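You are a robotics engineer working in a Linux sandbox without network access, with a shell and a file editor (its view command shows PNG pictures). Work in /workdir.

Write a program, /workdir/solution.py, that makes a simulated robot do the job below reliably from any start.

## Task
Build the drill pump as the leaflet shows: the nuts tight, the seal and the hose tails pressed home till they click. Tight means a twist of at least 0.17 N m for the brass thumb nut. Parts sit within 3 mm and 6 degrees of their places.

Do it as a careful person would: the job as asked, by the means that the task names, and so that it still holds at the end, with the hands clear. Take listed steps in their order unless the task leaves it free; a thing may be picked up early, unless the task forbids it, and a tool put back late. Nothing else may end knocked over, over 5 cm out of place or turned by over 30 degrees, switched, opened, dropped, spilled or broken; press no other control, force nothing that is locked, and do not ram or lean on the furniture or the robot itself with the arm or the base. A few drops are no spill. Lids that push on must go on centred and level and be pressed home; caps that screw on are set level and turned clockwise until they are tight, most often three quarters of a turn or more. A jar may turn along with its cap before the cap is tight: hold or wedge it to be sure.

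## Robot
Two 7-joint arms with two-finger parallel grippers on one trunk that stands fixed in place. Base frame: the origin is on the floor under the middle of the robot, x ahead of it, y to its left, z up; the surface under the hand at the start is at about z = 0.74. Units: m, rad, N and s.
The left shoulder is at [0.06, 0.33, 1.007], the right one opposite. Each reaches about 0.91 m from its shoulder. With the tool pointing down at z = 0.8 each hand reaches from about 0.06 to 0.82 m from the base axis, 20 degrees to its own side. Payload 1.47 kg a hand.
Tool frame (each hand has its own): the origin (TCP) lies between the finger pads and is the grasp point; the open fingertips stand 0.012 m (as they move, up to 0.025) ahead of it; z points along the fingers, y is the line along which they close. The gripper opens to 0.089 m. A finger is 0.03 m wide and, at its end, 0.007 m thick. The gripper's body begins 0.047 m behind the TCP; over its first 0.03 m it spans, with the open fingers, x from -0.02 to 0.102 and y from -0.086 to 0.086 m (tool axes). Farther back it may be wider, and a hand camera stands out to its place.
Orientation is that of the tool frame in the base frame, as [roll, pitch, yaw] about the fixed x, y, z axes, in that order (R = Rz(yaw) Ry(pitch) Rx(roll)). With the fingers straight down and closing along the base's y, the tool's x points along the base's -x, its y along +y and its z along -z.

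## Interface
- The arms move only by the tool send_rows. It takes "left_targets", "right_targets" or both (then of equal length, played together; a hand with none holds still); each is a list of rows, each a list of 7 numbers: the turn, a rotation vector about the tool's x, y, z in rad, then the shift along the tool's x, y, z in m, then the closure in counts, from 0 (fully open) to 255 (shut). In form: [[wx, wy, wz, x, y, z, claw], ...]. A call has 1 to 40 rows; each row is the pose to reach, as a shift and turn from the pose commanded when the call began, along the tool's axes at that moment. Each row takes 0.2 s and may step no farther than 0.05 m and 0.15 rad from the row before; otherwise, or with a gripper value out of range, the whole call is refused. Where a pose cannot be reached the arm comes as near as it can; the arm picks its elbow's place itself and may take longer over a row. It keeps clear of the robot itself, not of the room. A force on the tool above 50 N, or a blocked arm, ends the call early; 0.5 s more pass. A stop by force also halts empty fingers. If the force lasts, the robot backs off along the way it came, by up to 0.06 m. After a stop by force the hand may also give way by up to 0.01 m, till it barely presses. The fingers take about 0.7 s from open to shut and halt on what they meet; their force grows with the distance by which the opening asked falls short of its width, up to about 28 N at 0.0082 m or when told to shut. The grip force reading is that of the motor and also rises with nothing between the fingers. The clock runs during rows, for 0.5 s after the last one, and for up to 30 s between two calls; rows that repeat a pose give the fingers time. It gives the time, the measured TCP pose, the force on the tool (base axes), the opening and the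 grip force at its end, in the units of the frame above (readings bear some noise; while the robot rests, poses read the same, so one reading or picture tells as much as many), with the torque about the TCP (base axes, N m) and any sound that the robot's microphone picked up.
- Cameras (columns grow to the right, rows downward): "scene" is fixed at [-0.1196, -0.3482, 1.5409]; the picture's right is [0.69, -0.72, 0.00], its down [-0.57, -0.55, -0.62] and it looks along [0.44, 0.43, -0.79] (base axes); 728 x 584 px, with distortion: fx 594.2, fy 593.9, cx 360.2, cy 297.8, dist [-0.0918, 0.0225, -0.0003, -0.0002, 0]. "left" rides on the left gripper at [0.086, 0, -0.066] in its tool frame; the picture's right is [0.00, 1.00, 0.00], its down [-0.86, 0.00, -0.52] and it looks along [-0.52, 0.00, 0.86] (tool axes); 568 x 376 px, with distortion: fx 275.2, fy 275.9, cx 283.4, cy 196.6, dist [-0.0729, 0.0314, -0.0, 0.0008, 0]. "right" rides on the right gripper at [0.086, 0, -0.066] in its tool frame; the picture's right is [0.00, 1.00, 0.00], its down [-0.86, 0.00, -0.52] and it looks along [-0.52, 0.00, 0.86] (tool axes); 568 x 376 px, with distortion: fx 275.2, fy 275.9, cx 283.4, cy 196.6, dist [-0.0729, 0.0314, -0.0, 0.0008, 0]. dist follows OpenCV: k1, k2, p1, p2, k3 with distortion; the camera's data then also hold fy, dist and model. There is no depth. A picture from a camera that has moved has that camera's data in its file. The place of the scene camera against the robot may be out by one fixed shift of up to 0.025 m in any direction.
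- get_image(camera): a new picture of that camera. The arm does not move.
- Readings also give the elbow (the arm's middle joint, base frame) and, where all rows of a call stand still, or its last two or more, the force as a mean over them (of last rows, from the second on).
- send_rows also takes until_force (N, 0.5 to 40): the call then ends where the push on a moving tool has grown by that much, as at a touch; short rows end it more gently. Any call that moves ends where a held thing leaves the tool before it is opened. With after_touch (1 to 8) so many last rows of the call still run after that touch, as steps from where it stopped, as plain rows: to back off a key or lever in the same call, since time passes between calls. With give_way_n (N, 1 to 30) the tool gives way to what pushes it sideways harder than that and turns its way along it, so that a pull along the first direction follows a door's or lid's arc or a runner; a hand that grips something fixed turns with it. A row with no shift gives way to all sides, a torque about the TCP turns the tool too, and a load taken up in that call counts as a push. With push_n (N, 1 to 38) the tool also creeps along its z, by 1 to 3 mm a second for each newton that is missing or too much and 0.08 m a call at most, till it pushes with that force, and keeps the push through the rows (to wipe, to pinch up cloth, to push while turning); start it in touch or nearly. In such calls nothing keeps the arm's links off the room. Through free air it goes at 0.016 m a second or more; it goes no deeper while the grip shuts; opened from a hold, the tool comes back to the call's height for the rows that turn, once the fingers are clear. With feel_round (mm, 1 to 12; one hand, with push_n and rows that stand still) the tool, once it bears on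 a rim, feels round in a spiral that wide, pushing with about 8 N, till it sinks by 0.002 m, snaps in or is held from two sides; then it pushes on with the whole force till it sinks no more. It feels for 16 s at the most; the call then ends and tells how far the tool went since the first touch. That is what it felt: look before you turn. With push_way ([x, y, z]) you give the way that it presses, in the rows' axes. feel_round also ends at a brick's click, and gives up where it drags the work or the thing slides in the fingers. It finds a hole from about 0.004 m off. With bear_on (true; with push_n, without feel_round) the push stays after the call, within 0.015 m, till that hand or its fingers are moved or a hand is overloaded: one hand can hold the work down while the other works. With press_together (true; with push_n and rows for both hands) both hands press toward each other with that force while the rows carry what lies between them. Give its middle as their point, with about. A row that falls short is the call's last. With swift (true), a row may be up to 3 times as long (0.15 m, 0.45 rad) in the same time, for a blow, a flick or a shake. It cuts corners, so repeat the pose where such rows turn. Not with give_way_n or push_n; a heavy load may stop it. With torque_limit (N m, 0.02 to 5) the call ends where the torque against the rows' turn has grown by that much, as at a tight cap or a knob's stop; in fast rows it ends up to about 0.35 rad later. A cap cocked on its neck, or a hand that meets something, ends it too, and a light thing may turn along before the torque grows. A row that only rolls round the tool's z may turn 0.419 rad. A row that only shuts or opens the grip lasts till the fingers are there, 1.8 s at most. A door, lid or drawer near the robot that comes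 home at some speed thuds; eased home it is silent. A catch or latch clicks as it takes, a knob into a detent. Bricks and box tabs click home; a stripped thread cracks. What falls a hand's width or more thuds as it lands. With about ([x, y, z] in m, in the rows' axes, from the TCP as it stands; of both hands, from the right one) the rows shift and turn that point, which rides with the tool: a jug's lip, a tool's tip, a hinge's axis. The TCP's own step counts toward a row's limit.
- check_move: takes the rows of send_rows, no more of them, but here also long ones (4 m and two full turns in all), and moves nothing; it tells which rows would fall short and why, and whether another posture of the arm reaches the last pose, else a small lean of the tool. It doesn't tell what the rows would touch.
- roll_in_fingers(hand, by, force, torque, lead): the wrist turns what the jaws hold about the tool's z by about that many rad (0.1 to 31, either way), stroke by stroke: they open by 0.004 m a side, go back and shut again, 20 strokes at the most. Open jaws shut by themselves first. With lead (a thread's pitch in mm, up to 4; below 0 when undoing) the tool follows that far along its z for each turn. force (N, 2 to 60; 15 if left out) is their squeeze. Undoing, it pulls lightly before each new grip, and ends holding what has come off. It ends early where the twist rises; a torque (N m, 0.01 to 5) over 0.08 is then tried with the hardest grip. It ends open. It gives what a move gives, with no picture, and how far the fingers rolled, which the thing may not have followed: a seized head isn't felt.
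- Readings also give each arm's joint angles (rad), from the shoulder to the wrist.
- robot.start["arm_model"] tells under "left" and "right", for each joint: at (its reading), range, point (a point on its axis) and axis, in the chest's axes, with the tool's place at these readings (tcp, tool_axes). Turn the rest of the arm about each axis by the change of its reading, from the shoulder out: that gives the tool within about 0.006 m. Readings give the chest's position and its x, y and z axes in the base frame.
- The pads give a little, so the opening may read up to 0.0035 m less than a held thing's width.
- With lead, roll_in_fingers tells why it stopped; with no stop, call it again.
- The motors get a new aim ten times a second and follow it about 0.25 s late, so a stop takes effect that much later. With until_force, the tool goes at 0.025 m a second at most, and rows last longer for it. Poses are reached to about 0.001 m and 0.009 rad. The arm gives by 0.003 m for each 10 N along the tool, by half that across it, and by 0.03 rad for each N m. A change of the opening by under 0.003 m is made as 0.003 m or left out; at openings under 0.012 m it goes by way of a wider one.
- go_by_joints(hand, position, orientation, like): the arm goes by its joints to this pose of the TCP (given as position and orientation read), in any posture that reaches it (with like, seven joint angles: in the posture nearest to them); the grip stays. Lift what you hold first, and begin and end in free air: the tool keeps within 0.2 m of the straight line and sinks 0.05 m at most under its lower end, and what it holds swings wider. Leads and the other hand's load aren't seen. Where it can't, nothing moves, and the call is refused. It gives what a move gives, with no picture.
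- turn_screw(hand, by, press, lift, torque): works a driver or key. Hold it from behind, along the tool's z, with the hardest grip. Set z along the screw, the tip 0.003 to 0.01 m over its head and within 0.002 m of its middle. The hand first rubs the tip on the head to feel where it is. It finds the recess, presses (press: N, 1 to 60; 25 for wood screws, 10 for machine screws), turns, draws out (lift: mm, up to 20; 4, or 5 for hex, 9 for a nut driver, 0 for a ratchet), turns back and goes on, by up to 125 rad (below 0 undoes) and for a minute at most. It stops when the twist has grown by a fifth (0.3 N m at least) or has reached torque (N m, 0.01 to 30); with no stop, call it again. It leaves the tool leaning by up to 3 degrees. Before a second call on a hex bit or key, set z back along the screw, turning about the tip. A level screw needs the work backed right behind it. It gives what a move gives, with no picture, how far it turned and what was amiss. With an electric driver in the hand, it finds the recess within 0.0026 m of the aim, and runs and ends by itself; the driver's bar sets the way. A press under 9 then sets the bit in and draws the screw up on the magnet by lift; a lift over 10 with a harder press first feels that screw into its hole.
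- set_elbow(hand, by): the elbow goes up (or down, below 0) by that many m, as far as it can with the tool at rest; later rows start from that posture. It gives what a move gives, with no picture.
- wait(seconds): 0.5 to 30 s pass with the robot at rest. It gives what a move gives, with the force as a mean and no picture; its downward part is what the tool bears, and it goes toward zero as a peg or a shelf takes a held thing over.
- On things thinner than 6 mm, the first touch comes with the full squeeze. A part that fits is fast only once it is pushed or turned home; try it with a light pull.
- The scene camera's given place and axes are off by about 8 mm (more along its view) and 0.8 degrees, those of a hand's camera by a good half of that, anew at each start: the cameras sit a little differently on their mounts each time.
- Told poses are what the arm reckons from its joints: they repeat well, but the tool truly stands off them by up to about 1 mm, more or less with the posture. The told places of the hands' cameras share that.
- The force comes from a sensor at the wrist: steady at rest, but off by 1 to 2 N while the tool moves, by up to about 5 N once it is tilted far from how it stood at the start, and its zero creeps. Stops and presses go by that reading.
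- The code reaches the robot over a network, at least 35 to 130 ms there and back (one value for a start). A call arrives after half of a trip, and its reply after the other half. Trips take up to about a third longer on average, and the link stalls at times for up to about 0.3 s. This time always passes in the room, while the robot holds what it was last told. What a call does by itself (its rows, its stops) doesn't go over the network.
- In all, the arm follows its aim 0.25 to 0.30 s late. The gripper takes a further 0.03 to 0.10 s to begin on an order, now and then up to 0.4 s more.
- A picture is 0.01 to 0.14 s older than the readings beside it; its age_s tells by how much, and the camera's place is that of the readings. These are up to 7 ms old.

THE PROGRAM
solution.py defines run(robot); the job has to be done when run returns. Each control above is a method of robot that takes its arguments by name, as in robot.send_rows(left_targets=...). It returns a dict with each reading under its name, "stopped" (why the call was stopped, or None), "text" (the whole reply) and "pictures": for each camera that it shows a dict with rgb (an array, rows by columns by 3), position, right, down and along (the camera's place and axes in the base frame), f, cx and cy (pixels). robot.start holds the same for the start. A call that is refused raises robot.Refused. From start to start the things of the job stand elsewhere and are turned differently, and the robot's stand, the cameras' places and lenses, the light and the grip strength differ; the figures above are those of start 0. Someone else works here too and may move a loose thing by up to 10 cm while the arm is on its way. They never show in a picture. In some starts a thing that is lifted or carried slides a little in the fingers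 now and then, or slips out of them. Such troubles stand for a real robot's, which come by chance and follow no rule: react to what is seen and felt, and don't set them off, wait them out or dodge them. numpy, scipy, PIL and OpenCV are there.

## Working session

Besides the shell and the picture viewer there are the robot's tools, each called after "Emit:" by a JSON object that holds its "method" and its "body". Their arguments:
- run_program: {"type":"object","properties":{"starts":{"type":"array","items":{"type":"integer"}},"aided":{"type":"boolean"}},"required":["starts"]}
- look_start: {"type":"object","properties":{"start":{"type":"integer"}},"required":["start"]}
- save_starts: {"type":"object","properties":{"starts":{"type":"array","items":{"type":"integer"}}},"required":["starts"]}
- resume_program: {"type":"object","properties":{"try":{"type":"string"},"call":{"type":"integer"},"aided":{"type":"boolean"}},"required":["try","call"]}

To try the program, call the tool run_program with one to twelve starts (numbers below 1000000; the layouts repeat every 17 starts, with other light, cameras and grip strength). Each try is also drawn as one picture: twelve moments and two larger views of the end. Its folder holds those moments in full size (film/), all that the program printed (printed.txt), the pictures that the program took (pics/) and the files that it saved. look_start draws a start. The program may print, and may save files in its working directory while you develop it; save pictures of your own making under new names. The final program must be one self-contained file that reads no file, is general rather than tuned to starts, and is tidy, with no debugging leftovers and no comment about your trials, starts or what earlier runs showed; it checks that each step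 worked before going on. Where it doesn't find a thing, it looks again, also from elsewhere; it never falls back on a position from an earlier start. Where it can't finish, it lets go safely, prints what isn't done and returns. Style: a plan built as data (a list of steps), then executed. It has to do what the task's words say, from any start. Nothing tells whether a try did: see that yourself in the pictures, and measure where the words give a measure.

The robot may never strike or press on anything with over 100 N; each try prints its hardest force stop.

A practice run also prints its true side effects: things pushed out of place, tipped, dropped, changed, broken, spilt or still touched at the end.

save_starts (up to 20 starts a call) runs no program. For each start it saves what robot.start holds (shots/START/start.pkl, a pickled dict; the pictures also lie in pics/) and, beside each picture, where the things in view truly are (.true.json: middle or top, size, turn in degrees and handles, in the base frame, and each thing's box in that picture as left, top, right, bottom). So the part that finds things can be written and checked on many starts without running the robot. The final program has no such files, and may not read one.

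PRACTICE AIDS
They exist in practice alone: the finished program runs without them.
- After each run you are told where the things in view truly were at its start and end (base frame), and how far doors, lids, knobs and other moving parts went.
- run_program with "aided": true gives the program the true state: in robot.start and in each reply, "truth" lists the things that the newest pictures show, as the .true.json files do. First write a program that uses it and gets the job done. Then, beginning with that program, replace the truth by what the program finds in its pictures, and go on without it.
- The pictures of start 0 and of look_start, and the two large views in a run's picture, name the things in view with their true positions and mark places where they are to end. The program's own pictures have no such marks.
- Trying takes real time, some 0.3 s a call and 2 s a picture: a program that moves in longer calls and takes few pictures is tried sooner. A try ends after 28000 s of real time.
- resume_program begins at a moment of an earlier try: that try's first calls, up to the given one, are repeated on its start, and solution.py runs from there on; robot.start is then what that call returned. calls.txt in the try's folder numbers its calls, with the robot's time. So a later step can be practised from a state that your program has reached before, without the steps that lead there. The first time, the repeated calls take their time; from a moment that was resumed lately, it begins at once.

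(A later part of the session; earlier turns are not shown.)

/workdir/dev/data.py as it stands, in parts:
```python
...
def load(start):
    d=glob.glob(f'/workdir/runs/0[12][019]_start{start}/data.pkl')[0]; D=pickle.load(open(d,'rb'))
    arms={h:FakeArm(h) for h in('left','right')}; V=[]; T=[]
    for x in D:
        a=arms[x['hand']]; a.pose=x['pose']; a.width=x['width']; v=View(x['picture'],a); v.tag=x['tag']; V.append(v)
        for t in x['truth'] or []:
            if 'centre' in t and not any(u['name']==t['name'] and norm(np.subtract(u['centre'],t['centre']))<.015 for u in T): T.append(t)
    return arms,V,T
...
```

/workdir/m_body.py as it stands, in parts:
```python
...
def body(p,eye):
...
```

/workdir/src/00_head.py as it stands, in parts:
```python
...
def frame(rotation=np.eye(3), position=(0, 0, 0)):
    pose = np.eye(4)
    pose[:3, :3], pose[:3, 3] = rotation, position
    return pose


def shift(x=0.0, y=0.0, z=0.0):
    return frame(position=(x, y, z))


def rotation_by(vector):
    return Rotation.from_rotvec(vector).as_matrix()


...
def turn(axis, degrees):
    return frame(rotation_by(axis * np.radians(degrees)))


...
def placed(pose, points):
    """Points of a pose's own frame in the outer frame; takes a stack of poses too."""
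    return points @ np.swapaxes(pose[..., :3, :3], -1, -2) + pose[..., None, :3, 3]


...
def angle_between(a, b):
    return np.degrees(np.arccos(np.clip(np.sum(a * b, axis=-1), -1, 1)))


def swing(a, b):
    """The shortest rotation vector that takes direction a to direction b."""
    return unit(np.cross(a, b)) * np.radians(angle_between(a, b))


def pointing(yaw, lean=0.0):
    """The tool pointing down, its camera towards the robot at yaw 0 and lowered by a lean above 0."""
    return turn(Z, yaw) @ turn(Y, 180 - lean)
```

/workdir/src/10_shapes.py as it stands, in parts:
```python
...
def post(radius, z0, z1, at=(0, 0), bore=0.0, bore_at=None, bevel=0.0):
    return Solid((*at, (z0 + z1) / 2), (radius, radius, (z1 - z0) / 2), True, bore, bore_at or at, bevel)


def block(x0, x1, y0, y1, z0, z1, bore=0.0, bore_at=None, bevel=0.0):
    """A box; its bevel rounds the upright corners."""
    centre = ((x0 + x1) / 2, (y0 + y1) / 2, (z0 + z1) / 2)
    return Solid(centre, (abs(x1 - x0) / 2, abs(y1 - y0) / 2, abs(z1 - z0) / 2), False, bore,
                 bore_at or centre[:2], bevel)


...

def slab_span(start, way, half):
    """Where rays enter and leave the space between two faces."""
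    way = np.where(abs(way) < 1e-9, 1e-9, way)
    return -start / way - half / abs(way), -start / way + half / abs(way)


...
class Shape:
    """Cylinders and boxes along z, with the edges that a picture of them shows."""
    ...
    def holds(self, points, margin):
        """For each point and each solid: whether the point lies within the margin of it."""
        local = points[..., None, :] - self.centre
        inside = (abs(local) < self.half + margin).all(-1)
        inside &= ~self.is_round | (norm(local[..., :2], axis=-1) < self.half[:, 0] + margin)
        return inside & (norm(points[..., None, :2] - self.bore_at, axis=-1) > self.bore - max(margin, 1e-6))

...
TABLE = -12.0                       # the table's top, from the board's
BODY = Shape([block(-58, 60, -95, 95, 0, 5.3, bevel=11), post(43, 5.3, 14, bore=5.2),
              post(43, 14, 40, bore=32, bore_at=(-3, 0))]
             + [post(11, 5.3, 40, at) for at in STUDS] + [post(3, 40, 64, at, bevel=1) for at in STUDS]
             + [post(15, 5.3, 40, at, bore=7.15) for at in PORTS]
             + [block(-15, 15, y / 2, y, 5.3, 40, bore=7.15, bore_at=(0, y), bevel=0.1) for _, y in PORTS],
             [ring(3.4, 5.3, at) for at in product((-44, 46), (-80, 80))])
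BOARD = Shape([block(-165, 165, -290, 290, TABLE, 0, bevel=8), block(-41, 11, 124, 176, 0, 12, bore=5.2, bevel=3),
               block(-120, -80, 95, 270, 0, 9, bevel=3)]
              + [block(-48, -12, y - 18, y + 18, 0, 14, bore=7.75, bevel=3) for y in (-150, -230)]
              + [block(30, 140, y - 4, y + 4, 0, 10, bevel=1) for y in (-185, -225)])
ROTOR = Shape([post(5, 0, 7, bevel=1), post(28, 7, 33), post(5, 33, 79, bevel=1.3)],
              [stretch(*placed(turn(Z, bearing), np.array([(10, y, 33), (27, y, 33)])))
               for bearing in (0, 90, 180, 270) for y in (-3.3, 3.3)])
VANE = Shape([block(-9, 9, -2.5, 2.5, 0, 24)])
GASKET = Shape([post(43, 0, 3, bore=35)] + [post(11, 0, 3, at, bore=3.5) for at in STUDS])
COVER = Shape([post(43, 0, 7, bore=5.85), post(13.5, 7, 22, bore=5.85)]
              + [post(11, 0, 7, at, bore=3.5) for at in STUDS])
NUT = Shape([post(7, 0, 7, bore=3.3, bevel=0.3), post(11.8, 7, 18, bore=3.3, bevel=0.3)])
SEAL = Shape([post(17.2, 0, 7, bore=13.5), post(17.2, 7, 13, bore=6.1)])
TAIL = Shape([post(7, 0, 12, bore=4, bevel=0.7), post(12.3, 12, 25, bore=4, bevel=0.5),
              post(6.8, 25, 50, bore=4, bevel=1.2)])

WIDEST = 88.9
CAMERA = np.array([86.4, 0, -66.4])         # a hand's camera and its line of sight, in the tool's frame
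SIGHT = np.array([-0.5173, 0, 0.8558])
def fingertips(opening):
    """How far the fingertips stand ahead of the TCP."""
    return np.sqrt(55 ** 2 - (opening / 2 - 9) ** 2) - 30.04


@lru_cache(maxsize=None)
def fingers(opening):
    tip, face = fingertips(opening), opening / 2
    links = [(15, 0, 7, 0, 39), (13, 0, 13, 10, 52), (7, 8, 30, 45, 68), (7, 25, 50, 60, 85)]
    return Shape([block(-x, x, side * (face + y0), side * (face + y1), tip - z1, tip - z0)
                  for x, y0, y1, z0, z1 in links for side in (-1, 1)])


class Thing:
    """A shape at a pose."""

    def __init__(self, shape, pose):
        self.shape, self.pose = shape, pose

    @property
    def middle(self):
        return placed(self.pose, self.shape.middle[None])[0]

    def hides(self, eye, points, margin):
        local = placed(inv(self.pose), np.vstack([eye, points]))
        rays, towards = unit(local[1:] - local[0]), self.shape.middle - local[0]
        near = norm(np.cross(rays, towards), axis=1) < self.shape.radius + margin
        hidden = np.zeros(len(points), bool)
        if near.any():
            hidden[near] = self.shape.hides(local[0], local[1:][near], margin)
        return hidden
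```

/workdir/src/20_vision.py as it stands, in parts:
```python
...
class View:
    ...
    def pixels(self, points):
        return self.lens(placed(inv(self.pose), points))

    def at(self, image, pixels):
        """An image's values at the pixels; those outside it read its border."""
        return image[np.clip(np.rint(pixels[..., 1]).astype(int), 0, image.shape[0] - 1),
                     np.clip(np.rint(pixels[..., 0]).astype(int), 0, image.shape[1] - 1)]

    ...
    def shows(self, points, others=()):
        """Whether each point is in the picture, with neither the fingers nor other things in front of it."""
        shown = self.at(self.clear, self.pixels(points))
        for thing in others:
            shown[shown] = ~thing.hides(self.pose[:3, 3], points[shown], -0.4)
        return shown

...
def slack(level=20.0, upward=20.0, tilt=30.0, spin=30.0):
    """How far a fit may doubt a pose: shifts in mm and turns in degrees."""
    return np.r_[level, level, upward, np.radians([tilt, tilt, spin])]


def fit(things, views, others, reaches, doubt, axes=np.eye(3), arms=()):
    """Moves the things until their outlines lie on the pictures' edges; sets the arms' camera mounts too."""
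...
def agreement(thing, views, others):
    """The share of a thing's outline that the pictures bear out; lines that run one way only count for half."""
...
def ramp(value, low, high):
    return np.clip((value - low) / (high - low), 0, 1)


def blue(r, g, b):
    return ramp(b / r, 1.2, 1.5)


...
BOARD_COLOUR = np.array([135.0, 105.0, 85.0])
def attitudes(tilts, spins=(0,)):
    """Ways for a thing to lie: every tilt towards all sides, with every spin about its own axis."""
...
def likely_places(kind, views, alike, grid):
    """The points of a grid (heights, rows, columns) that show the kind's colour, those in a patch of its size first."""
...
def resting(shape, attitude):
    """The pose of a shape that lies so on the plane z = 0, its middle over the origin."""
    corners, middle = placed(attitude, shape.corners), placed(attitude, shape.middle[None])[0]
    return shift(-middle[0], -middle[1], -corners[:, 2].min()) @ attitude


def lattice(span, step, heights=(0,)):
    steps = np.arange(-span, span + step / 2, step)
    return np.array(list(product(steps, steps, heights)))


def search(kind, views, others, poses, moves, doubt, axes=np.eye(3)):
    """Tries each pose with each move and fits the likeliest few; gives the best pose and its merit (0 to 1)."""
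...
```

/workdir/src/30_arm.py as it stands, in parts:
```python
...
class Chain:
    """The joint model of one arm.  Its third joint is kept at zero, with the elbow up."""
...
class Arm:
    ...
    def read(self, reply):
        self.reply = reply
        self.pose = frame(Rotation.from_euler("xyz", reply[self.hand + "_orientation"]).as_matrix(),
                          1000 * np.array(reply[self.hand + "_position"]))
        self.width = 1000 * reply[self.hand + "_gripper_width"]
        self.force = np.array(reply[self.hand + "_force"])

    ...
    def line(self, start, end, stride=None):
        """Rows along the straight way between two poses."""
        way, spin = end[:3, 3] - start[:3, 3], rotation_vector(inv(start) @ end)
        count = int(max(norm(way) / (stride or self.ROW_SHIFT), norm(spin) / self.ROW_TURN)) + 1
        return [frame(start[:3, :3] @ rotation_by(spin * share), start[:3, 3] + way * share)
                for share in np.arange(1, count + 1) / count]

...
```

View /workdir/v/a.png

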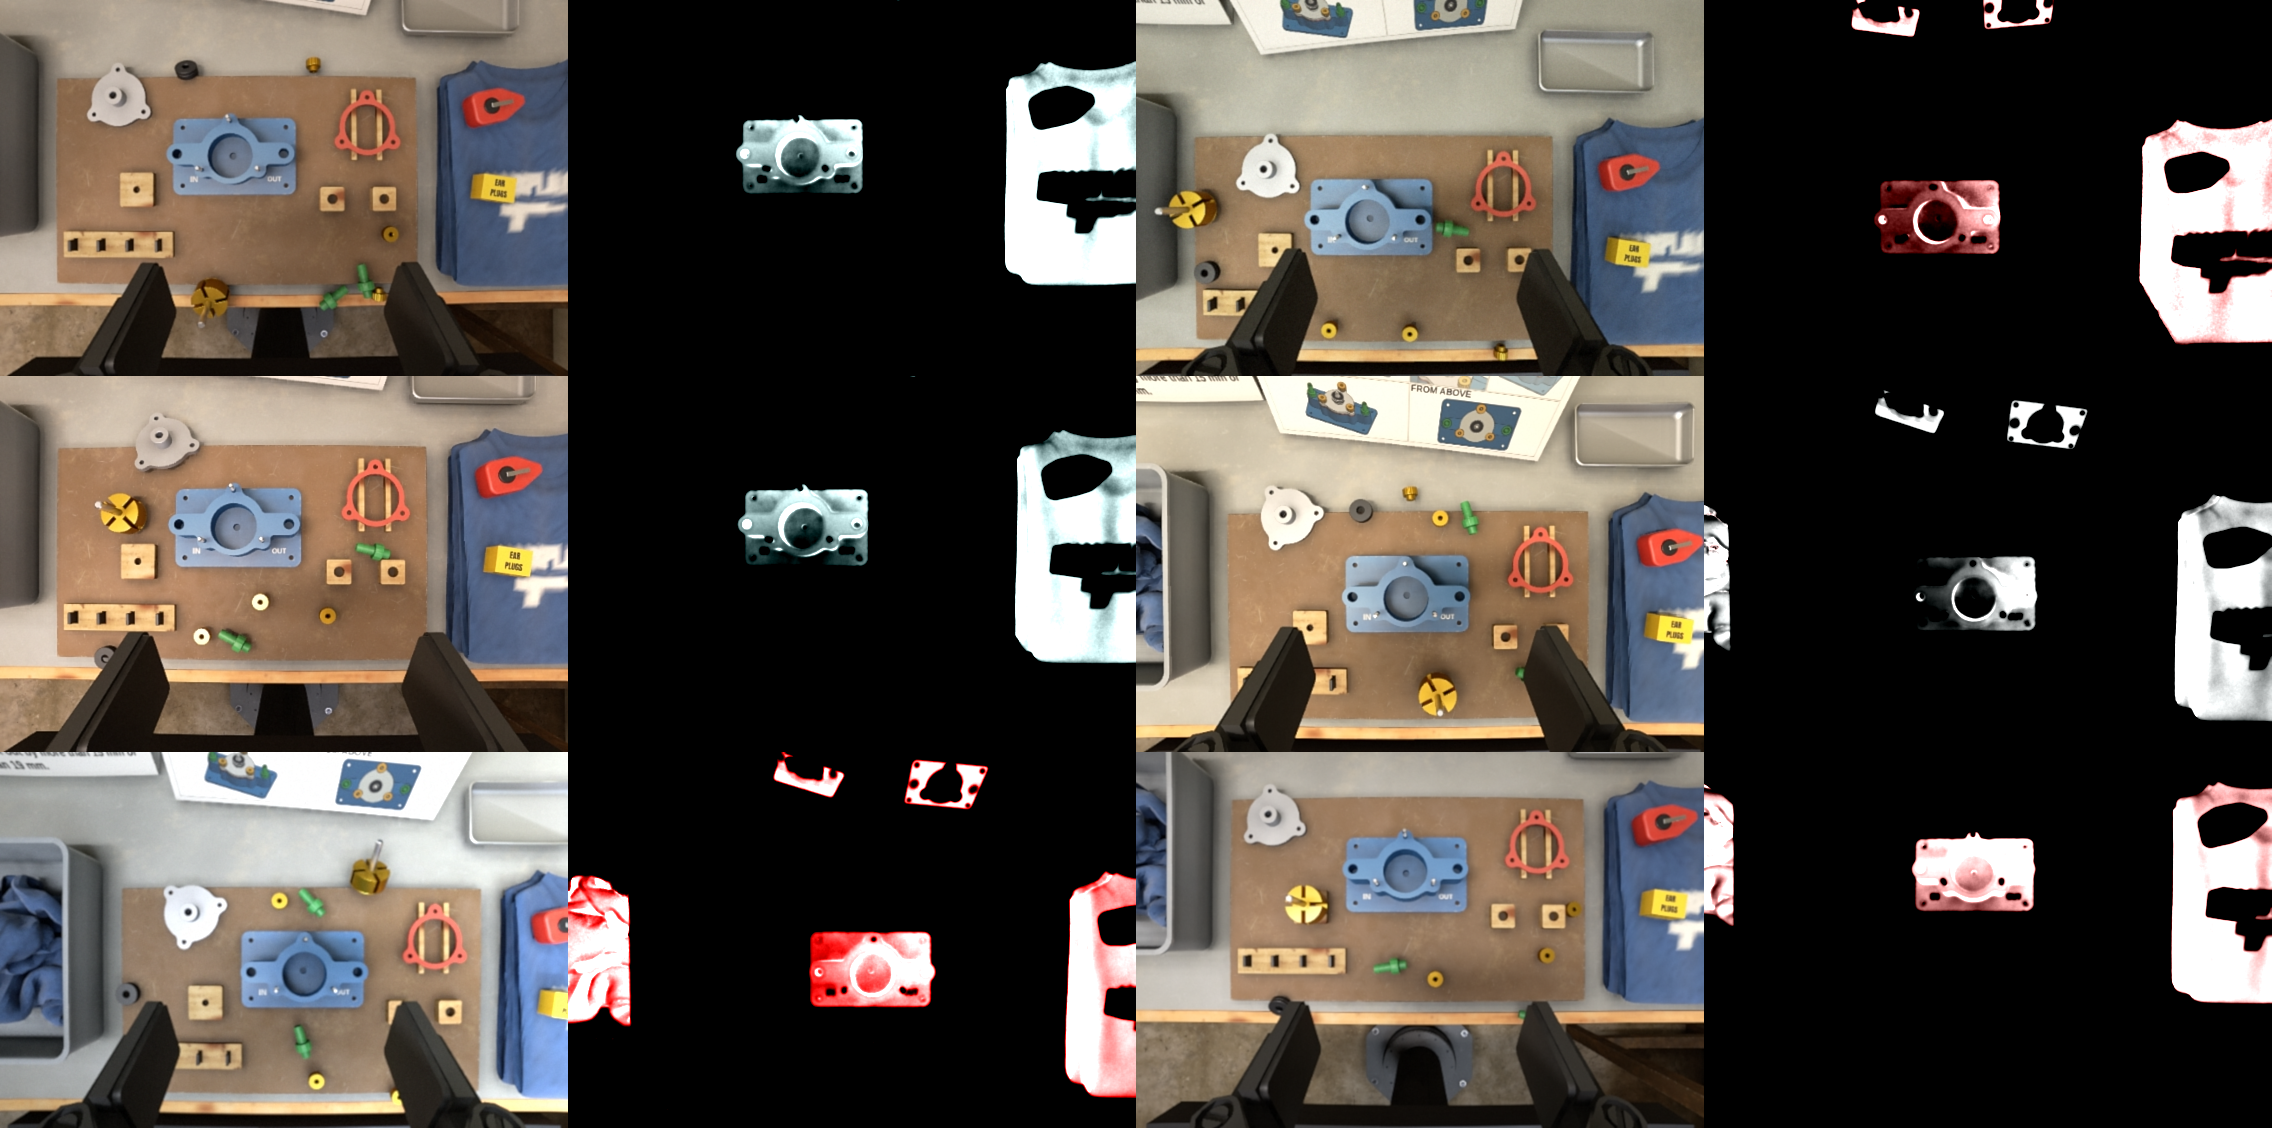

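```bash
cd /workdir && grep -n "feel_round\|roll_in\|push_n" t*.py ph0.py | cut -c1-330; grep -h -i "rolled\|spiral\|felt\|feel" runs/0*/printed.txt | cut -c1-900 | tail -12; grep -n "check_move" dev/*.py | cut -c1-400; grep -h -i "row" runs/022_start0/printed.txt | cut -c1-400 | head -8
```

```text
tA.py:10:        L.go(hold=2,push_n=8,feel_round=3); L.wait()
tC.py:11:        L.last=robot.roll_in_fingers(hand='left',by=3.1,force=15,torque=0.25,lead=1); L.rep('roll'); L.snap('r%d'%k); L.show('nut','body')
tD.py:4:    L.last=robot.roll_in_fingers(hand='left',by=31,force=15,torque=0.25,lead=1); L.rep('roll'); print(time.time()-t0); L.snap('r'); L.show('nut','body')
tD.py:5:    L.last=robot.roll_in_fingers(hand='left',by=3,force=15,torque=0.25,lead=1); L.rep('roll'); L.snap('r1'); L.show('nut','body')
tG.py:6:    R.go(hold=2,push_n=8,feel_round=3,push_way=list(R.R.T@[0,0,-1])); print(R.last['text'][-400:]); R.snap('t5'); R.show('tail','body')
tG.py:9:    R.jgo(P+[0,0,100],ori(270-20)); R.go(P+[0,0,50],until_force=4); R.go(w=16);  R.go(P+[0,0,30],until_force=4); R.snap('t7'); R.show('tail');  R.go(w=0); R.go(hold=12,push_n=32); R.snap('t8'); R.show('tail','body'); R.go(w=26); R.go(d=[0,0,60]); R.snap('t9'); R.show('tail','body')
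ph0.py:56:        if s.last['stopped'] or np.linalg.norm(s.pose()[0]-p)>4 or 'push_n' in kw: s.p=s.pose()[0]
l roll at [470.8  19.8 840.9] err [-0.4 -0.1 -0.5] [ 0.000e+00 -1.000e+00 -3.096e+03] F [0.0, 0.2, -0.1] T [-0.03, 0.01, 0.0] w 0.036 0.0 t 156.9 ['fingers rolled: 3.107', 'strokes: 2'] {'fingers rolled': 3.107, 'strokes': 2}
l roll at [470.8  20.4 840.6] err [-0.4  0.5 -0.8] [-5.000e+00  2.000e+00 -3.035e+03] F [0.0, 0.1, 0.1] T [-0.02, 0.01, 0.0] w 0.0356 0.1 t 179.6 ['fingers rolled: 3.107', 'strokes: 3'] {'fingers rolled': 3.107, 'strokes': 3}
l roll at [470.5  20.4 840.5] err [-0.7  0.5 -0.9] [ 1.000e+00 -8.000e+00  2.234e+03] F [0.0, 0.1, 0.1] T [-0.03, 0.0, 0.0] w 0.036 0.2 t 195.4 ['fingers rolled: 3.107', 'strokes: 2'] {'fingers rolled': 3.107, 'strokes': 2}
l roll at [470.4  20.3 840.3] err [-0.8  0.4 -1.1] [  -3.  -13. 2295.] F [0.1, 0.1, 0.3] T [-0.02, 0.02, 0.02] w 0.0353 0.1 t 218.3 ['fingers rolled: 3.107', 'strokes: 3'] {'fingers rolled': 3.107, 'strokes': 3}
l roll at [470.4  20.7 840.5] err [-0.8  0.8 -0.9] [  -9.   -4. 2352.] F [0.2, -0.2, 0.3] T [0.02, 0.04, 0.0] w 0.0353 0.1 t 240.7 ['fingers rolled: 3.107', 'strokes: 3'] {'fingers rolled': 3.107, 'strokes': 3}
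l roll at [470.5  20.7 840.3] err [-0.7  0.8 -1.1] [  -8.    5. 2414.] F [0.3, 0.0, 0.0] T [0.0, 0.06, 0.0] w 0.0353 0.1 t 263.3 ['fingers rolled: 3.107', 'strokes: 3'] {'fingers rolled': 3.107, 'strokes': 3}
l roll at [470.6  21.8 837.5] err [ 0.2  1.1 -2.8] [   2.   -1. -180.] F [0.7, -0.6, 0.0] T [0.09, 0.11, 0.0] w 0.0353 0.1 t 334.2 ['fingers rolled: 19.024', 'strokes: 7'] {'fingers rolled': 19.024, 'strokes': 7}
l roll at [470.7  21.7 837.2] err [ 0.3  1.  -3.1] [-7.00e+00  1.00e+00  2.27e+03] F [0.6, -0.4, 0.1] T [0.07, 0.11, 0.0] w 0.0347 0.0 t 355.7 ['fingers rolled: 0.628', 'strokes: 2', 'stopped: the twist at the wrist rose to the torque asked for'] {'fingers rolled': 0.628, 'strokes': 2}
l go{'push_n': 8, 'feel_round': 3, 'push_way': [np.float64(0.8660254037844386), np.float64(0.0), np.float64(0.5000000000000002)]} at [406.5 -55.  832.7] err [-0.6  0.  -9.5] [-13. -11.  43.] F [2.3, -5.6, 5.0] T [-0.12, -0.15, -0.06] w 0.0132 27.9 t 442.1 ['the left tool went since the first touch: [-0.0005, 0.0003, -0.0006]'] {'the left tool went since the first touch': [-0.0005, 0.0003, -0.0006]}
dev/probe.py:13:              t=robot.check_move(left_targets=[[*rotation_vector(S).tolist(),*(S[:3,3]/1000).tolist(),0]])['text']
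```

```bash
cd /workdir && cat tF.py tG.py tH.py tD.py; for r in 010 011 012 013 014 015 016; do echo == $r; cut -c1-420 runs/${r}_start0/printed.txt | tail -7; done
```

```text
def M(p,R):
    m=np.eye(4); m[:3,:3]=R; m[:3,3]=p; return m
def run(robot):
    L=H(robot,'left'); R=H(robot,'right'); B=np.array([425,20.8,752.])
    t0=time.time()
    L.go(B+[0,0,72+24.8+10],w=17); L.go(B+[0,0,72+24.8-5],until_force=4); L.go(d=[0,0,-16],until_force=35); print(L.last['text'][-300:]); L.go(d=[0,0,60]); L.snap('s6'); L.show('seal')
    L.jgo([300,450,1000],ori(270))
    a=Rz(-110)@[1,0,0]; T=M(np.array([295,-163,764.3])-25*a,Rz(-110)@Ry(90))
    o=ori(70,-20); tc=np.array([295,-163,752+7.1])+16*a; G=M(tc-24.7*o[:,2],o); g=np.linalg.inv(T)@G
    R.go(d=[0,0,60]); R.go(G[:3,3]-60*o[:,2],o,w=34); R.snap('t1'); R.show('tail'); R.go(G[:3,3],until_force=4); R.go(w=0); R.go(d=[0,0,130]); R.snap('t2'); R.show('tail')
    P=B+[1,-76,40]
    best=None
    for y in range(0,360,20):
        X=M(P+[0,0,20],Rz(y))@g; q,e=R.K.best(X[:3,3]/1000,X[:3,:3]); print(y,np.round(X[:3,2],2),np.round(q,2),round(e,3))
        if best is None or X[:3,2]@[.5,.87,0]>best[0]: best=(X[:3,2]@[.5,.87,0],X)
    X=best[1]; R.jgo(X[:3,3]+[0,0,30],X[:3,:3]); R.go(X[:3,3]-[0,0,15]); R.snap('t3'); R.show('tail','body'); R.snap('sc','scene')
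    R.go(d=[0,0,-18],until_force=4); R.snap('t4'); R.show('tail','body')
    print(time.time()-t0)
def run(robot):
    R=H(robot,'left'); B=np.array([425,20.8,752.])
    t0=time.time(); R.R=ori(0,60)
    R.go(d=[0,0,-64]); R.snap('t3'); R.show('tail','body')
    R.go(d=[0,0,-18],until_force=4); R.snap('t4'); R.show('tail','body')
    R.go(hold=2,push_n=8,feel_round=3,push_way=list(R.R.T@[0,0,-1])); print(R.last['text'][-400:]); R.snap('t5'); R.show('tail','body')
    R.go(w=24); R.go(d=-40*R.R[:,2]+[0,0,10]); R.snap('t6'); R.show('tail'); R.go(d=[0,0,70])
    P=B+[1,-76,40]
    R.jgo(P+[0,0,100],ori(270-20)); R.go(P+[0,0,50],until_force=4); R.go(w=16);  R.go(P+[0,0,30],until_force=4); R.snap('t7'); R.show('tail');  R.go(w=0); R.go(hold=12,push_n=32); R.snap('t8'); R.show('tail','body'); R.go(w=26); R.go(d=[0,0,60]); R.snap('t9'); R.show('tail','body')
    print(time.time()-t0)
def run(robot):
    R=H(robot,'left')
    def t(p,o):
        try: R.jgo(p,o); print(R.last['left_joint angles']); return True
        except robot.Refused as x: print('REFUSED',p,x)
    def chk(p,o):
        dd=R.R.T@(np.array(p)-R.p); v=Rot.from_matrix(R.R.T@o).as_rotvec()
        r=robot.check_move(left_targets=[[*map(float,v),*map(float,dd/1000),255]]); print( r['text'])
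    chk([407,-55,914],ori(0,60))
    print('yaw 180 is', np.round(ori(180,60),2), np.round(ori(0,60),2))
    t([407,-55,1000],ori(0,60)) or t([407,-55,950],ori(0,0))
    t([407,-55,950],ori(0,60))
    t([407,-55,914],ori(0,60))
    t([407,-55,914],ori(0,30))
    t([407,-55,914],ori(0,45))
    t([407,-55,914],ori(0,60))
    chk([407,-55,914],ori(0,60))
    R.snap('sc','scene')
def run(robot):
    L=H(robot,'left'); R=H(robot,'right'); B=np.array([425,20,752.])
    t0=time.time()
    L.last=robot.roll_in_fingers(hand='left',by=31,force=15,torque=0.25,lead=1); L.rep('roll'); print(time.time()-t0); L.snap('r'); L.show('nut','body')
    L.last=robot.roll_in_fingers(hand='left',by=3,force=15,torque=0.25,lead=1); L.rep('roll'); L.snap('r1'); L.show('nut','body')
    L.p,L.R=L.pose(); L.w=36; L.go(d=[0,0,70])
    N=np.array([554,90,752.]); o=ori(180)
    L.jgo(N+[0,0,90],o); L.go(w=50); L.snap('s0'); L.show('seal')
    L.go(N+[0,0,4+24.6],until_force=4); L.go(w=0); L.go(d=[0,0,130]); L.snap('s1'); L.show('seal')
    L.jgo(B+[0,0,86+28.6+15],o); L.snap('s2'); L.show('seal','body')
    L.go(B+[0,0,50+28.6],until_force=4); L.wait(); L.snap('s3'); L.show('seal','body')
    for f in (5,5,5,5):
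        L.go(d=[0,0,-15],until_force=f); L.wait(); L.snap('s4'); L.show('seal')
        if abs(L.last['left_force'][2])>25: break
    print(time.time()-t0)
== 010
           ~~~~~~~~~~~~~~~~^^^^^^^^^^^^^^^^^^^^^^^^^^^^^^^^^^^^^^^^^^^^^^^^^^^^^^^^^^^^^^^^^^^^^^^^^^^^^^^^^^^^^^^^^^^^^^^^^^^^^^^^^^^^^^^^^^^
           ~~~~~~~~~~~~^^
Refused: it found no way there; nothing moved
== 011
           ~~~~~~~~~~~~~~~~^^^^^^^^^^^^^^^^^^^^^^^^^^^^^^^^^^^^^^^^^^^^^^^^^^^^^^^^^^^^^^^^^^^^^^^^^^^^^^^^^^^^^^^^^^^^^^^^^^^^^^^^^^^^^^^^^^^
           ~~~~~~~~~~~~^^
Refused: it found no way there; nothing moved
== 012
           ~~~~~~~~~~~~~~~~^^^^^^^^^^^^^^^^^^^^^^^^^^^^^^^^^^^^^^^^^^^^^^^^^^^^^^^^^^^^^^^^^^^^^^^^^^^^^^^^^^^^^^^^^^^^^^^^^^^^^^^^^^^^^^^^^^^
           ~~~~~~~~~~~~^^
Refused: it found no way there; nothing moved
== 013
r jgo 0.000 at [434.8 -70.6 964. ] err [ 0.1  0.1 -0.1] [-3. -2.  3.] F [0.5, 1.0, -0.2] T [0.0, 0.01, 0.12] w 0.0132 28.3 t 405.4 [] {}
[0.127, 0.286, -0.016, 2.018, 1.038, 1.623, 0.747]
r go at [434.7 -70.6 963.9] err [ 0.   0.1 -0.2] [-4. -1.  3.] F [0.3, 0.9, -0.4] T [0.03, 0.02, 0.09] w 0.0132 28.3 t 406.4 [] {}
[0.127, 0.286, -0.016, 2.018, 1.038, 1.621, 0.749]
r go at [434.3 -70.1 904.2] err [-0.4  0.6  0.1] [3. 1. 2.] F [0.4, 1.1, -0.1] T [-0.01, -0.01, 0.11] w 0.0132 27.5 t 407.5 [] {}
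[0.129, 0.405, -0.009, 2.032, 1.047, 1.555, 0.637]
6.715864419937134
== 014
           ~~~~~~~~~~~~~~~~^^^^^^^^^^^^^^^^^^^^^^^^^^^^^^^^^^^^^^^^^^^^^^^^^^^^^^^^^^^^^^^^^^^^^^^^^^^^^^^^^^^^^^^^^^^^^^^^^^^^^^^^^^^^^^^^^^^
           ~~~~~~~~~~~~^^
Refused: it found no way there; nothing moved
== 015
l jgo 0.000 at [ 300.1  500.1 1000.4] err [0.1 0.1 0.4] [ 1. -4. -4.] F [0.0, 0.2, -0.2] T [-0.03, 0.02, 0.01] w 0.0888 0.1 t 4.9 [] {}
r jgo 0.000 at [ 449.8 -149.8  950.2] err [-0.2  0.2  0.2] [-1. -1. -2.] F [0.0, 0.2, 0.4] T [-0.02, 0.01, 0.0] w 0.0888 0.1 t 8.6 [] {}
79.08194971084595 500
== 016
           ~~~~~~~~~~~~~~~~^^^^^^^^^^^^^^^^^^^^^^^^^^^^^^^^^^^^^^^^^^^^^^^^^^^^^^^^^^^^^^^^^^^^^^^^^^^^^^^^^^^^^^^^^^^^^^^^^^^^^^^^^^^^^^^^^^^
           ~~~~~~~~~~~~^^
Refused: it found no way there; nothing moved
```

```bash
cd /workdir && python - <<'E'
s=open('src/20_vision.py').read()
s=s.replace("return ramp(b / r, 1.2, 1.5)","return ramp(b / r, 1.02, 1.25)")
open('src/20_vision.py','w').write(s)
s=open('src/10_shapes.py').read()
s=s.replace('''def slab_span''','''def skin(solids, spacing):
    """Points all over the solids' faces."""
    points = []
    for solid in solids:
        grid = np.array(list(product(*[np.linspace(-1, 1, 2 + int(2 * half / spacing)) for half in solid.half])))
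        grid = grid[abs(grid).max(1) == 1]
        if solid.is_round:
            grid[:, :2] /= np.maximum(1, norm(grid[:, :2], axis=1, keepdims=True))
        points.append(grid * solid.half + solid.centre)
    return np.vstack(points)


def slab_span''')
s=s.replace('''WIDEST = 88.9
''','''# The room beyond the board's ends and back that is left to the tub, the shirts and the leaning leaflets.
SURROUNDINGS = Shape([block(-92, 280, 323, 600, TABLE, 74), block(-70, 280, 350, 600, TABLE, 135),
                      block(-175, 280, -600, -318, TABLE, 60)]
                     + [block(275 + 0.36 * z, 700, -600, 600, TABLE, z + 50) for z in range(0, 250, 50)])
SHOULDER = Shape([post(100, -400, 400)])

HAND = [block(-22, 22, -52, 52, -77, -47), block(-37, 37, -52, 52, -150, -77), block(-55, -37, -30, 30, -118, -80),
        block(66, 108, -21, 21, -100, -58), block(37, 87, -15, 15, -125, -85), post(45, -210, -150)]
WIDEST = 88.9
GAP = 6.0                                   # between each open finger and the part
''')
s=s.replace('''class Thing:
    """A shape at a pose."""

    def __init__(self, shape, pose):
        self.shape, self.pose = shape, pose
''','''@lru_cache(maxsize=None)
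def gripper_points(narrow, wide):
    """Close-set points on the fingers' ends and wide-set ones on the rest, between two openings."""
    both = fingers(narrow).solids, fingers(wide).solids
    return (skin([solid for solids in both for solid in solids[:4]], 5.5),
            skin([solid for solids in both for solid in solids[4:]] + HAND, 13))


class Thing:
    """A shape at a pose."""

    def __init__(self, shape, pose):
        self.shape, self.pose = shape, pose
''')
open('src/10_shapes.py','w').write(s)
E
cat > src/40_parts.py <<'E'
# ---------------------------------------------------------------- parts

ROUND = 24                          # the number of spins that are tried with a round part
LEANS = range(-135, 136, 15)
SIDES = (0, -6, 6, -11, 11)


class Hold:
    """Grips on one place of a part: a line along its z, from low to high, that lies between the pads."""

    def __init__(self, width, low, high, point, yaws=(0,), leans=LEANS, sides=SIDES):
        self.width, self.opening = width, width + 2 * GAP
        self.line = np.linspace((*point[:2], low), (*point[:2], high), 21)
        self.ways = [(shift(*point) @ pointing(yaw, lean) @ shift(-side, 0, depth - fingertips(width)),
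                      0.5 * (lean / 45) ** 2 + abs(side) / 15)
                     for yaw, lean, side, depth in product(yaws, leans, sides, (0, 3, 6, 10))]

    def grips(self, shape, folds):
        """Tool poses in the part's frame (ways, spins that leave the part alike), and each way's cost."""
        tip, length = fingertips(self.width), norm(self.line[-1] - self.line[0])
        ends, _ = gripper_points(self.width + 4, self.opening)
        poses, costs = [], []
        for pose, cost in self.ways:
            x, _, z = placed(inv(pose), self.line).T
            contact = length * np.mean((abs(x) < 15) & (z < tip + 0.01) & (z > tip - 35))
            if contact > min(5.0, 0.4 * length) and not shape.holds(placed(pose, ends), 0.8).any():
                poses.append([turn(Z, 360 * k / folds) @ pose for k in range(folds)])
                costs.append(cost + 1.5 * min(length, 20) / contact)
        return np.array(poses), np.array(costs)


class Kind:
    """A kind of part: how it looks and may lie, how it is gripped, and how it goes into its seat.

    It is alike after 1 / folds of a turn.  Entry is its height over the seat when it meets the
    last rim on its way down, and release the height from which it is left to sink.
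    """

    def __init__(self, name, count, shape, colour, folds, lies, holds=(), entry=0.0, release=1.0):
        self.name, self.count, self.shape, self.colour, self.folds = name, count, shape, colour, folds
        self.lies, self.entry, self.release = [resting(shape, attitude) for attitude in lies], entry, release
        self.grips = {hold: hold.grips(shape, folds) for hold in holds}


class Part(Thing):
    def __init__(self, kind, pose):
        super().__init__(kind.shape, pose)
        self.kind = kind


BODY_KIND = Kind("pump body", 1, BODY, blue, 1, attitudes([0], range(0, 360, 6)))
ROTOR_KIND = Kind("rotor", 1, ROTOR, brass, 4, attitudes([0, 18, 38], [0, 30, 60]) + attitudes([90]),
                  [Hold(10.0, 35, 78, (0, 0, 55), range(0, 90, 15), range(-60, 61, 15), [0])], entry=7)
VANE_KIND = Kind("vane", 4, VANE, dark, 2, attitudes([0], range(0, 180, 15)),
                 [Hold(5.0, 0, 24, (0, 0, 20), sides=[-6, 6])], entry=24, release=12)
GASKET_KIND = Kind("gasket", 1, GASKET, red, 3,
                   attitudes([0], range(0, 120, 8)) + attitudes([12], range(0, 120, 20)),
                   [Hold(10.6, 0, 3, (-37.3, 0, 1.5), [90, 270], [0], [0])], entry=24, release=5)
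COVER_KIND = Kind("cover", 1, COVER, pale, 3,
                  attitudes([0], range(0, 120, 8)) + attitudes([13], range(0, 120, 20)),
                  [Hold(27.0, 7, 22, (0, 0, 15), range(0, 120, 15), range(-30, 31, 15), [0])], entry=21)
NUT_KIND = Kind("thumb nut", 3, NUT, brass, ROUND, attitudes([0, 33, 90, 180]),
                [Hold(24.0, 7, 18, (0, 0, 12.5))], entry=8)
SEAL_KIND = Kind("seal", 1, SEAL, dark, ROUND, attitudes([0, 33, 90, 180]),
                 [Hold(34.0, 0, 13, (0, 0, 8))], entry=7)
TAIL_KIND = Kind("hose tail", 2, TAIL, green, ROUND, attitudes([0, 90, 103]),
                 [Hold(13.4, 25, 50, (0, 0, 39))], entry=10)
KINDS = [ROTOR_KIND, COVER_KIND, GASKET_KIND, SEAL_KIND, TAIL_KIND, NUT_KIND, VANE_KIND]


E
cat > src/50_scene.py <<'E'
# ---------------------------------------------------------------- the scene

SURE, PLAUSIBLE = 0.55, 0.35        # merits of a fit


class Relief:
    """The height of whatever stands on the table, seen from straight above."""

    CORNER, SIZE = np.array([-200, -900]), np.array([1300, 1800])

    def __init__(self, things, table):
        self.hulls = sorted((placed(thing.pose, hull) for thing in things for hull in thing.shape.hulls),
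                            key=lambda hull: hull[:, 2].max())
        self.table, self.maps = table, {}

    def heights(self, points, margin):
        """The greatest height within the margin of each point."""
        if margin not in self.maps:
            self.maps[margin] = np.full(self.SIZE[::-1], self.table, np.float32)
            for hull in self.hulls:
                outline = cv2.convexHull(np.rint(hull[:, :2] - self.CORNER).astype(np.int32))
                cv2.fillConvexPoly(self.maps[margin], outline, hull[:, 2].max())
                cv2.polylines(self.maps[margin], [outline], True, hull[:, 2].max(), max(1, 2 * margin))
        cells = np.clip(points[..., :2] - self.CORNER + 0.5, 0, self.SIZE - 1).astype(int)
        return self.maps[margin][cells[..., 1], cells[..., 0]]

    def lack(self, poses, points, margin):
        """How far each pose has to rise for its points to be over everything within the margin."""
        points = placed(poses, points)
        return (self.heights(points, margin) - points[..., 2]).max(-1)


def upright(thing, pose):
    """The pose without its tilt; the thing's middle stays."""
    middle = Thing(thing.shape, pose).middle
    return frame(rotation_by(swing(pose[:3, 2], Z)), middle) @ shift(*-middle) @ pose


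def volume(middle, x_span, y_span, heights, step):
    """A grid of points about a middle: heights, rows, columns."""
    axes = heights, np.arange(-y_span, y_span + 1, step), np.arange(-x_span, x_span + 1, step)
    return middle + np.stack(np.meshgrid(*axes, indexing="ij")[::-1], -1)


class Scene:
    """Where the board, the pump body and the parts are thought to be."""

    def __init__(self, arms):
        self.arms = arms
        self.shoulders = [Thing(SHOULDER, shift(*arm.chain.shoulder)) for arm in arms]
        self.board = self.body = self.surroundings = None
        self.loose, self.fitted = [], []

    @property
    def level(self):
        return self.board.pose[2, 3]

    def things(self, but=None):
        things = [self.board, self.body, self.surroundings] + self.loose + self.fitted
        return [thing for thing in things if thing is not but]

    def relief(self, but=None):
        return Relief(self.things(but) + self.shoulders, self.level + TABLE)

    def showing(self, views, thing):
        """The nearest few views that have a thing in sight."""
        points = placed(thing.pose, thing.shape.corners[::5])
        views = [view for view in views if view.shows(points, self.things(but=thing)).mean() > 0.3]
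        return sorted(views, key=lambda view: norm(view.pose[:3, 3] - thing.middle))[:4]

    def find_body(self, views, level):
        """Searches the table for the pump body; gives its pose or None."""
        grid = volume((500, 0, level), 300, 350, [20], 5)
        for x, y, _ in islice(likely_places(BODY_KIND, views, [], grid), 8):
            poses = [shift(x, y, level) @ pose for pose in BODY_KIND.lies]
            pose, merit = search(BODY_KIND, views[:3], self.fitted, poses, lattice(36, 3), slack(10, 10, 1, 10))
            if merit > 0.45:
                return upright(Thing(BODY, pose), shift(z=level - pose[2, 3]) @ pose)
        return None

    def set_up(self, body_pose):
        """Starts from the body and the board that it stands on."""
        self.body, self.board = Part(BODY_KIND, body_pose), Thing(BOARD, body_pose @ shift(-35))
        self.surroundings = Thing(SURROUNDINGS, self.board.pose)

    def calibrate(self, views):
        """Fits the body, the board and the cameras' mounts together; tells whether that worked."""
        pair = [self.body, self.board]
        fit(pair, views, pair, (24, 20, 16, 12, 10, 8, 6, 4, 3, 2, 1.5, 1.5), slack(20, 5, 1, 5), arms=self.arms)
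        if min(agreement(thing, views, pair) for thing in pair) < 0.45:
            return False
        level = (self.body.pose[2, 3] + self.board.pose[2, 3]) / 2
        for thing in pair:
            thing.pose = upright(thing, shift(z=level - thing.pose[2, 3]) @ thing.pose)
        self.surroundings.pose = self.board.pose
        points = placed(self.board.pose, volume(0, 150, 270, [0], 15).reshape(-1, 3))
        for arm in self.arms:
            colours = [view.at(view.image, view.pixels(points[view.shows(points, pair)]))
                       for view in views if view.arm is arm]
            arm.white_balance = BOARD_COLOUR / np.median(np.vstack(colours), 0)
        return True

    def move_body(self, pose):
        change = pose @ inv(self.body.pose)
        for part in [self.body] + self.fitted:
            part.pose = change @ part.pose

    def settled(self, part):
        """The part's pose without the slight tilt or the slight gap to its support that a fit leaves."""
        pose = upright(part, part.pose) if angle_between(part.pose[:3, 2], Z) < 7 else part.pose
        gaps = self.level + np.array([TABLE, 0]) - placed(pose, part.shape.corners)[:, 2].min()
        return shift(z=gaps[abs(gaps) < 2.5].sum()) @ pose

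    def confirm(self, part, views, held=()):
        """Fits a part anew near its pose; tells whether it is still there."""
        start = self.settled(part)
        spins = [0] if part.kind.folds == ROUND else range(-9, 10, 3)
        tilt = 0.1 if angle_between(start[:3, 2], Z) < 1 else 3
        pose, merit = search(part.kind, views, self.things(but=part) + list(held),
                             [start @ turn(Z, spin) for spin in spins], lattice(7, 1), slack(3, 0.5, tilt, 3))
        if merit < PLAUSIBLE:
            return False
        if part is self.body:
            self.move_body(pose)
        else:
            part.pose = pose
        return True

    def find(self, kind, views, tries):
        """Searches the views for the parts of a kind that are not accounted for."""
        missing = kind.count - sum(part.kind is kind for part in self.loose + self.fitted)
        alike = [part for part in self.loose + self.fitted if part.kind.colour is kind.colour]
        grid = placed(self.board.pose, volume((40, 0, 0), 240, 330, [8, 30, 55], 3))
        supports = Relief([self.board, self.body] + self.fitted, self.level + TABLE)
        found = []
        for seed in islice(likely_places(kind, views, alike, grid), tries if missing else 0):
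            span = 12 if kind.shape.radius < 35 else 24
            heights = supports.heights(seed + lattice(span + 8, 4), 0)
            floors = np.arange(max(heights.min() - 9, supports.table), heights.max() + 2, 4)
            part = Part(kind, shift(*seed[:2], seed[2] - kind.shape.middle[2]))
            near = self.showing(views, part)
            if not near:
                continue
            poses = [shift(*seed[:2]) @ shift(z=floors.mean()) @ pose for pose in kind.lies]
            part.pose, merit = search(kind, near, self.things(), poses, lattice(span, 2, floors - floors.mean()),
                                      slack(10, 5, 15, 15))
            if kind.folds != ROUND and merit > 0.2:
                poses = [part.pose @ turn(Z, spin) for spin in range(0, 360 // kind.folds, 5)]
                part.pose, merit = search(kind, near, self.things(), poses, lattice(2, 1), slack(5, 5, 10, 5))
            if merit > PLAUSIBLE and all(norm(part.middle - other.middle) > 10 for _, other in found):
                found.append((merit, part))
            if sum(merit > SURE for merit, _ in found) >= missing:
                break
        for merit, part in sorted(found, key=lambda result: -result[0])[:missing]:
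            part.pose, part.merit = self.settled(part), merit
            self.loose.append(part)

    def take_stock(self, views, tries):
        """Brings the scene up to date with new views."""
        near = self.showing(views, self.body)
        if near and not self.confirm(self.body, near):
            pose = self.find_body(near, self.level)
            if pose is not None:
                self.move_body(pose)
        for part in list(self.loose):
            near = self.showing(views, part)
            if near and not self.confirm(part, near):
                self.loose.remove(part)
        for kind in KINDS:
            self.find(kind, views, tries)


E
cat > dev/t_scene.py <<'E'
exec(open('/workdir/dev/data.py').read())
ST=pickle.load(open('/workdir/shots/0/start.pkl','rb'))
for s in map(int,sys.argv[1:]):
    arms,V,T=load(s); S=[v for v in V if v.tag in('first','survey')]; t0=time.time()
    for h,a in arms.items(): a.chain=Chain(ST,h)
    sc=Scene(list(arms.values())); P=sc.find_body(S[:1],752); sc.set_up(P); ok=sc.calibrate(S); sc.take_stock(S,12); line=''
    for t in sc.loose:
        c=placed(t.pose,np.array([[0,0,t.shape.middle[2]]]))[0]; n=t.kind.name.split()[-1]
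        U=[u for u in T if n in u['name']]
        if not U: line+=f'{n} {t.merit:.2f} ?; '; continue
        u=min(U,key=lambda u:norm(1000*np.array(u['centre'])-c)); e=c-1000*np.array(u['centre']); dt=angle_between(t.pose[:3,2],Z)-u['tilt']
        line+='%s %.2f%s; '%(n[:3],t.merit,'' if norm(e)<2.2 and abs(dt)<4 else ' E%.0f z%.0f t%.0f'%(norm(e[:2]),e[2],dt))
    print(s,ok,len(sc.loose),line,'%.0fs'%(time.time()-t0),flush=True)
    pickle.dump((sc.body.pose,sc.board.pose,{h:(a.mount,a.white_balance) for h,a in arms.items()},[(t.kind.name,t.pose) for t in sc.loose]),open(f'/workdir/dev/found{s}.pkl','wb'))
E
export OMP_NUM_THREADS=1; python dev/t_scene.py 18 19 20 21 22 23 24 25 26 > /tmp/a 2>&1 & python dev/t_scene.py 27 28 29 30 31 32 33 34 >/tmp/b 2>&1; wait; cat /tmp/a /tmp/b
```

```text
18 True 11 rot 0.68; cov 0.65 E6 z0 t0; gas 0.78 E7 z1 t0; sea 0.68; tai 0.65; tai 0.65; nut 0.79; nut 0.75; nut 0.65; van 0.41 E303 z0 t13; van 0.37 E281 z-17 t11;  16s
19 True 9 rot 0.77; cov 0.76 E6 z0 t0; gas 0.74 E7 z1 t0; sea 0.71; tai 0.72; tai 0.69; nut 0.75; nut 0.73; nut 0.61;  17s
20 True 11 rot 0.73; cov 0.69 E6 z-1 t0; gas 0.70 E7 z0 t0; sea 0.69 E2 z-0 t0; tai 0.63; tai 0.63; nut 0.85; nut 0.80; nut 0.67; van 0.43 E417 z-13 t0; van 0.42 E434 z-11 t15;  18s
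21 True 10 rot 0.69; cov 0.71 E8 z-0 t0; gas 0.78 E7 z1 t0; sea 0.73; tai 0.66; tai 0.65; nut 0.79; nut 0.78; nut 0.71; van 0.41 E317 z-11 t9;  16s
22 True 9 rot 0.74; cov 0.75 E8 z0 t0; gas 0.78 E7 z1 t0; sea 0.71; tai 0.70; tai 0.65; nut 0.80; nut 0.78; nut 0.75;  17s
23 True 9 rot 0.78 E2 z0 t0; cov 0.69 E9 z-0 t0; gas 0.67 E8 z1 t0; sea 0.59 E3 z0 t0; tai 0.68; tai 0.68; nut 0.81; nut 0.75; nut 0.62;  17s
24 True 12 rot 0.68; cov 0.68 E8 z0 t0; gas 0.71 E7 z1 t0; sea 0.51; tai 0.67; tai 0.63; nut 0.77; nut 0.75; nut 0.73; van 0.50 E68 z-11 t7; van 0.41 E319 z-11 t16; van 0.37 E85 z-7 t0;  20s
25 True 10 rot 0.79; cov 0.66 E6 z0 t0; gas 0.65 E5 z1 t0; sea 0.60; tai 0.60; tai 0.56; nut 0.77; nut 0.76; nut 0.74; van 0.48 E316 z-16 t20;  20s
26 True 9 rot 0.74; cov 0.71 E8 z1 t0; gas 0.74 E6 z2 t0; sea 0.59; tai 0.65; tai 0.62; nut 0.72; nut 0.69; nut 0.68;  14s
27 True 10 rot 0.71; cov 0.76 E6 z0 t0; gas 0.64 E6 z2 t0; sea 0.81 E2 z1 t0; tai 0.67; tai 0.60; nut 0.78; nut 0.71 E2 z1 t-0; nut 0.65; van 0.44 E316 z-13 t19;  16s
28 True 9 cov 0.70 E7 z1 t0; gas 0.75 E7 z1 t0; sea 0.66; tai 0.71; tai 0.65; nut 0.83; nut 0.81; nut 0.80; van 0.36 E318 z-9 t16;  55s
29 True 10 rot 0.71 E2 z1 t0; cov 0.63 E5 z-1 t0; gas 0.71 E7 z2 t0; sea 0.67; tai 0.69; tai 0.66; nut 0.83; nut 0.80; nut 0.79; van 0.35 E528 z-14 t0;  19s
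30 True 10 rot 0.72; cov 0.67 E7 z-2 t0; gas 0.77 E6 z-0 t0; sea 0.68; tai 0.68; tai 0.64; nut 0.80; nut 0.79; nut 0.65; van 0.42 E303 z-0 t15;  20s
31 True 9 cov 0.84 E8 z-0 t0; gas 0.77 E7 z1 t0; sea 0.77; tai 0.70; tai 0.65; nut 0.82; nut 0.80; nut 0.78; van 0.50 E316 z-11 t18;  41s
32 True 10 rot 0.46; cov 0.55 E5 z1 t0; gas 0.61 E7 z2 t0; sea 0.56 E2 z1 t0; tai 0.58; tai 0.46 E3 z-3 t8; nut 0.72; nut 0.68; nut 0.48; van 0.44 E313 z-11 t9;  42s
33 True 10 rot 0.75; cov 0.66 E6 z1 t0; gas 0.66 E7 z0 t0; sea 0.59; tai 0.66; tai 0.65; nut 0.80; nut 0.76; nut 0.71; van 0.37 E318 z-11 t0;  16s
34 True 9 rot 0.72; cov 0.65 E6 z1 t0; gas 0.65 E6 z2 t0; sea 0.56; tai 0.66; tai 0.60; nut 0.73 E2 z1 t-1; nut 0.58; nut 0.50 E4 z-3 t-58;  18s
```

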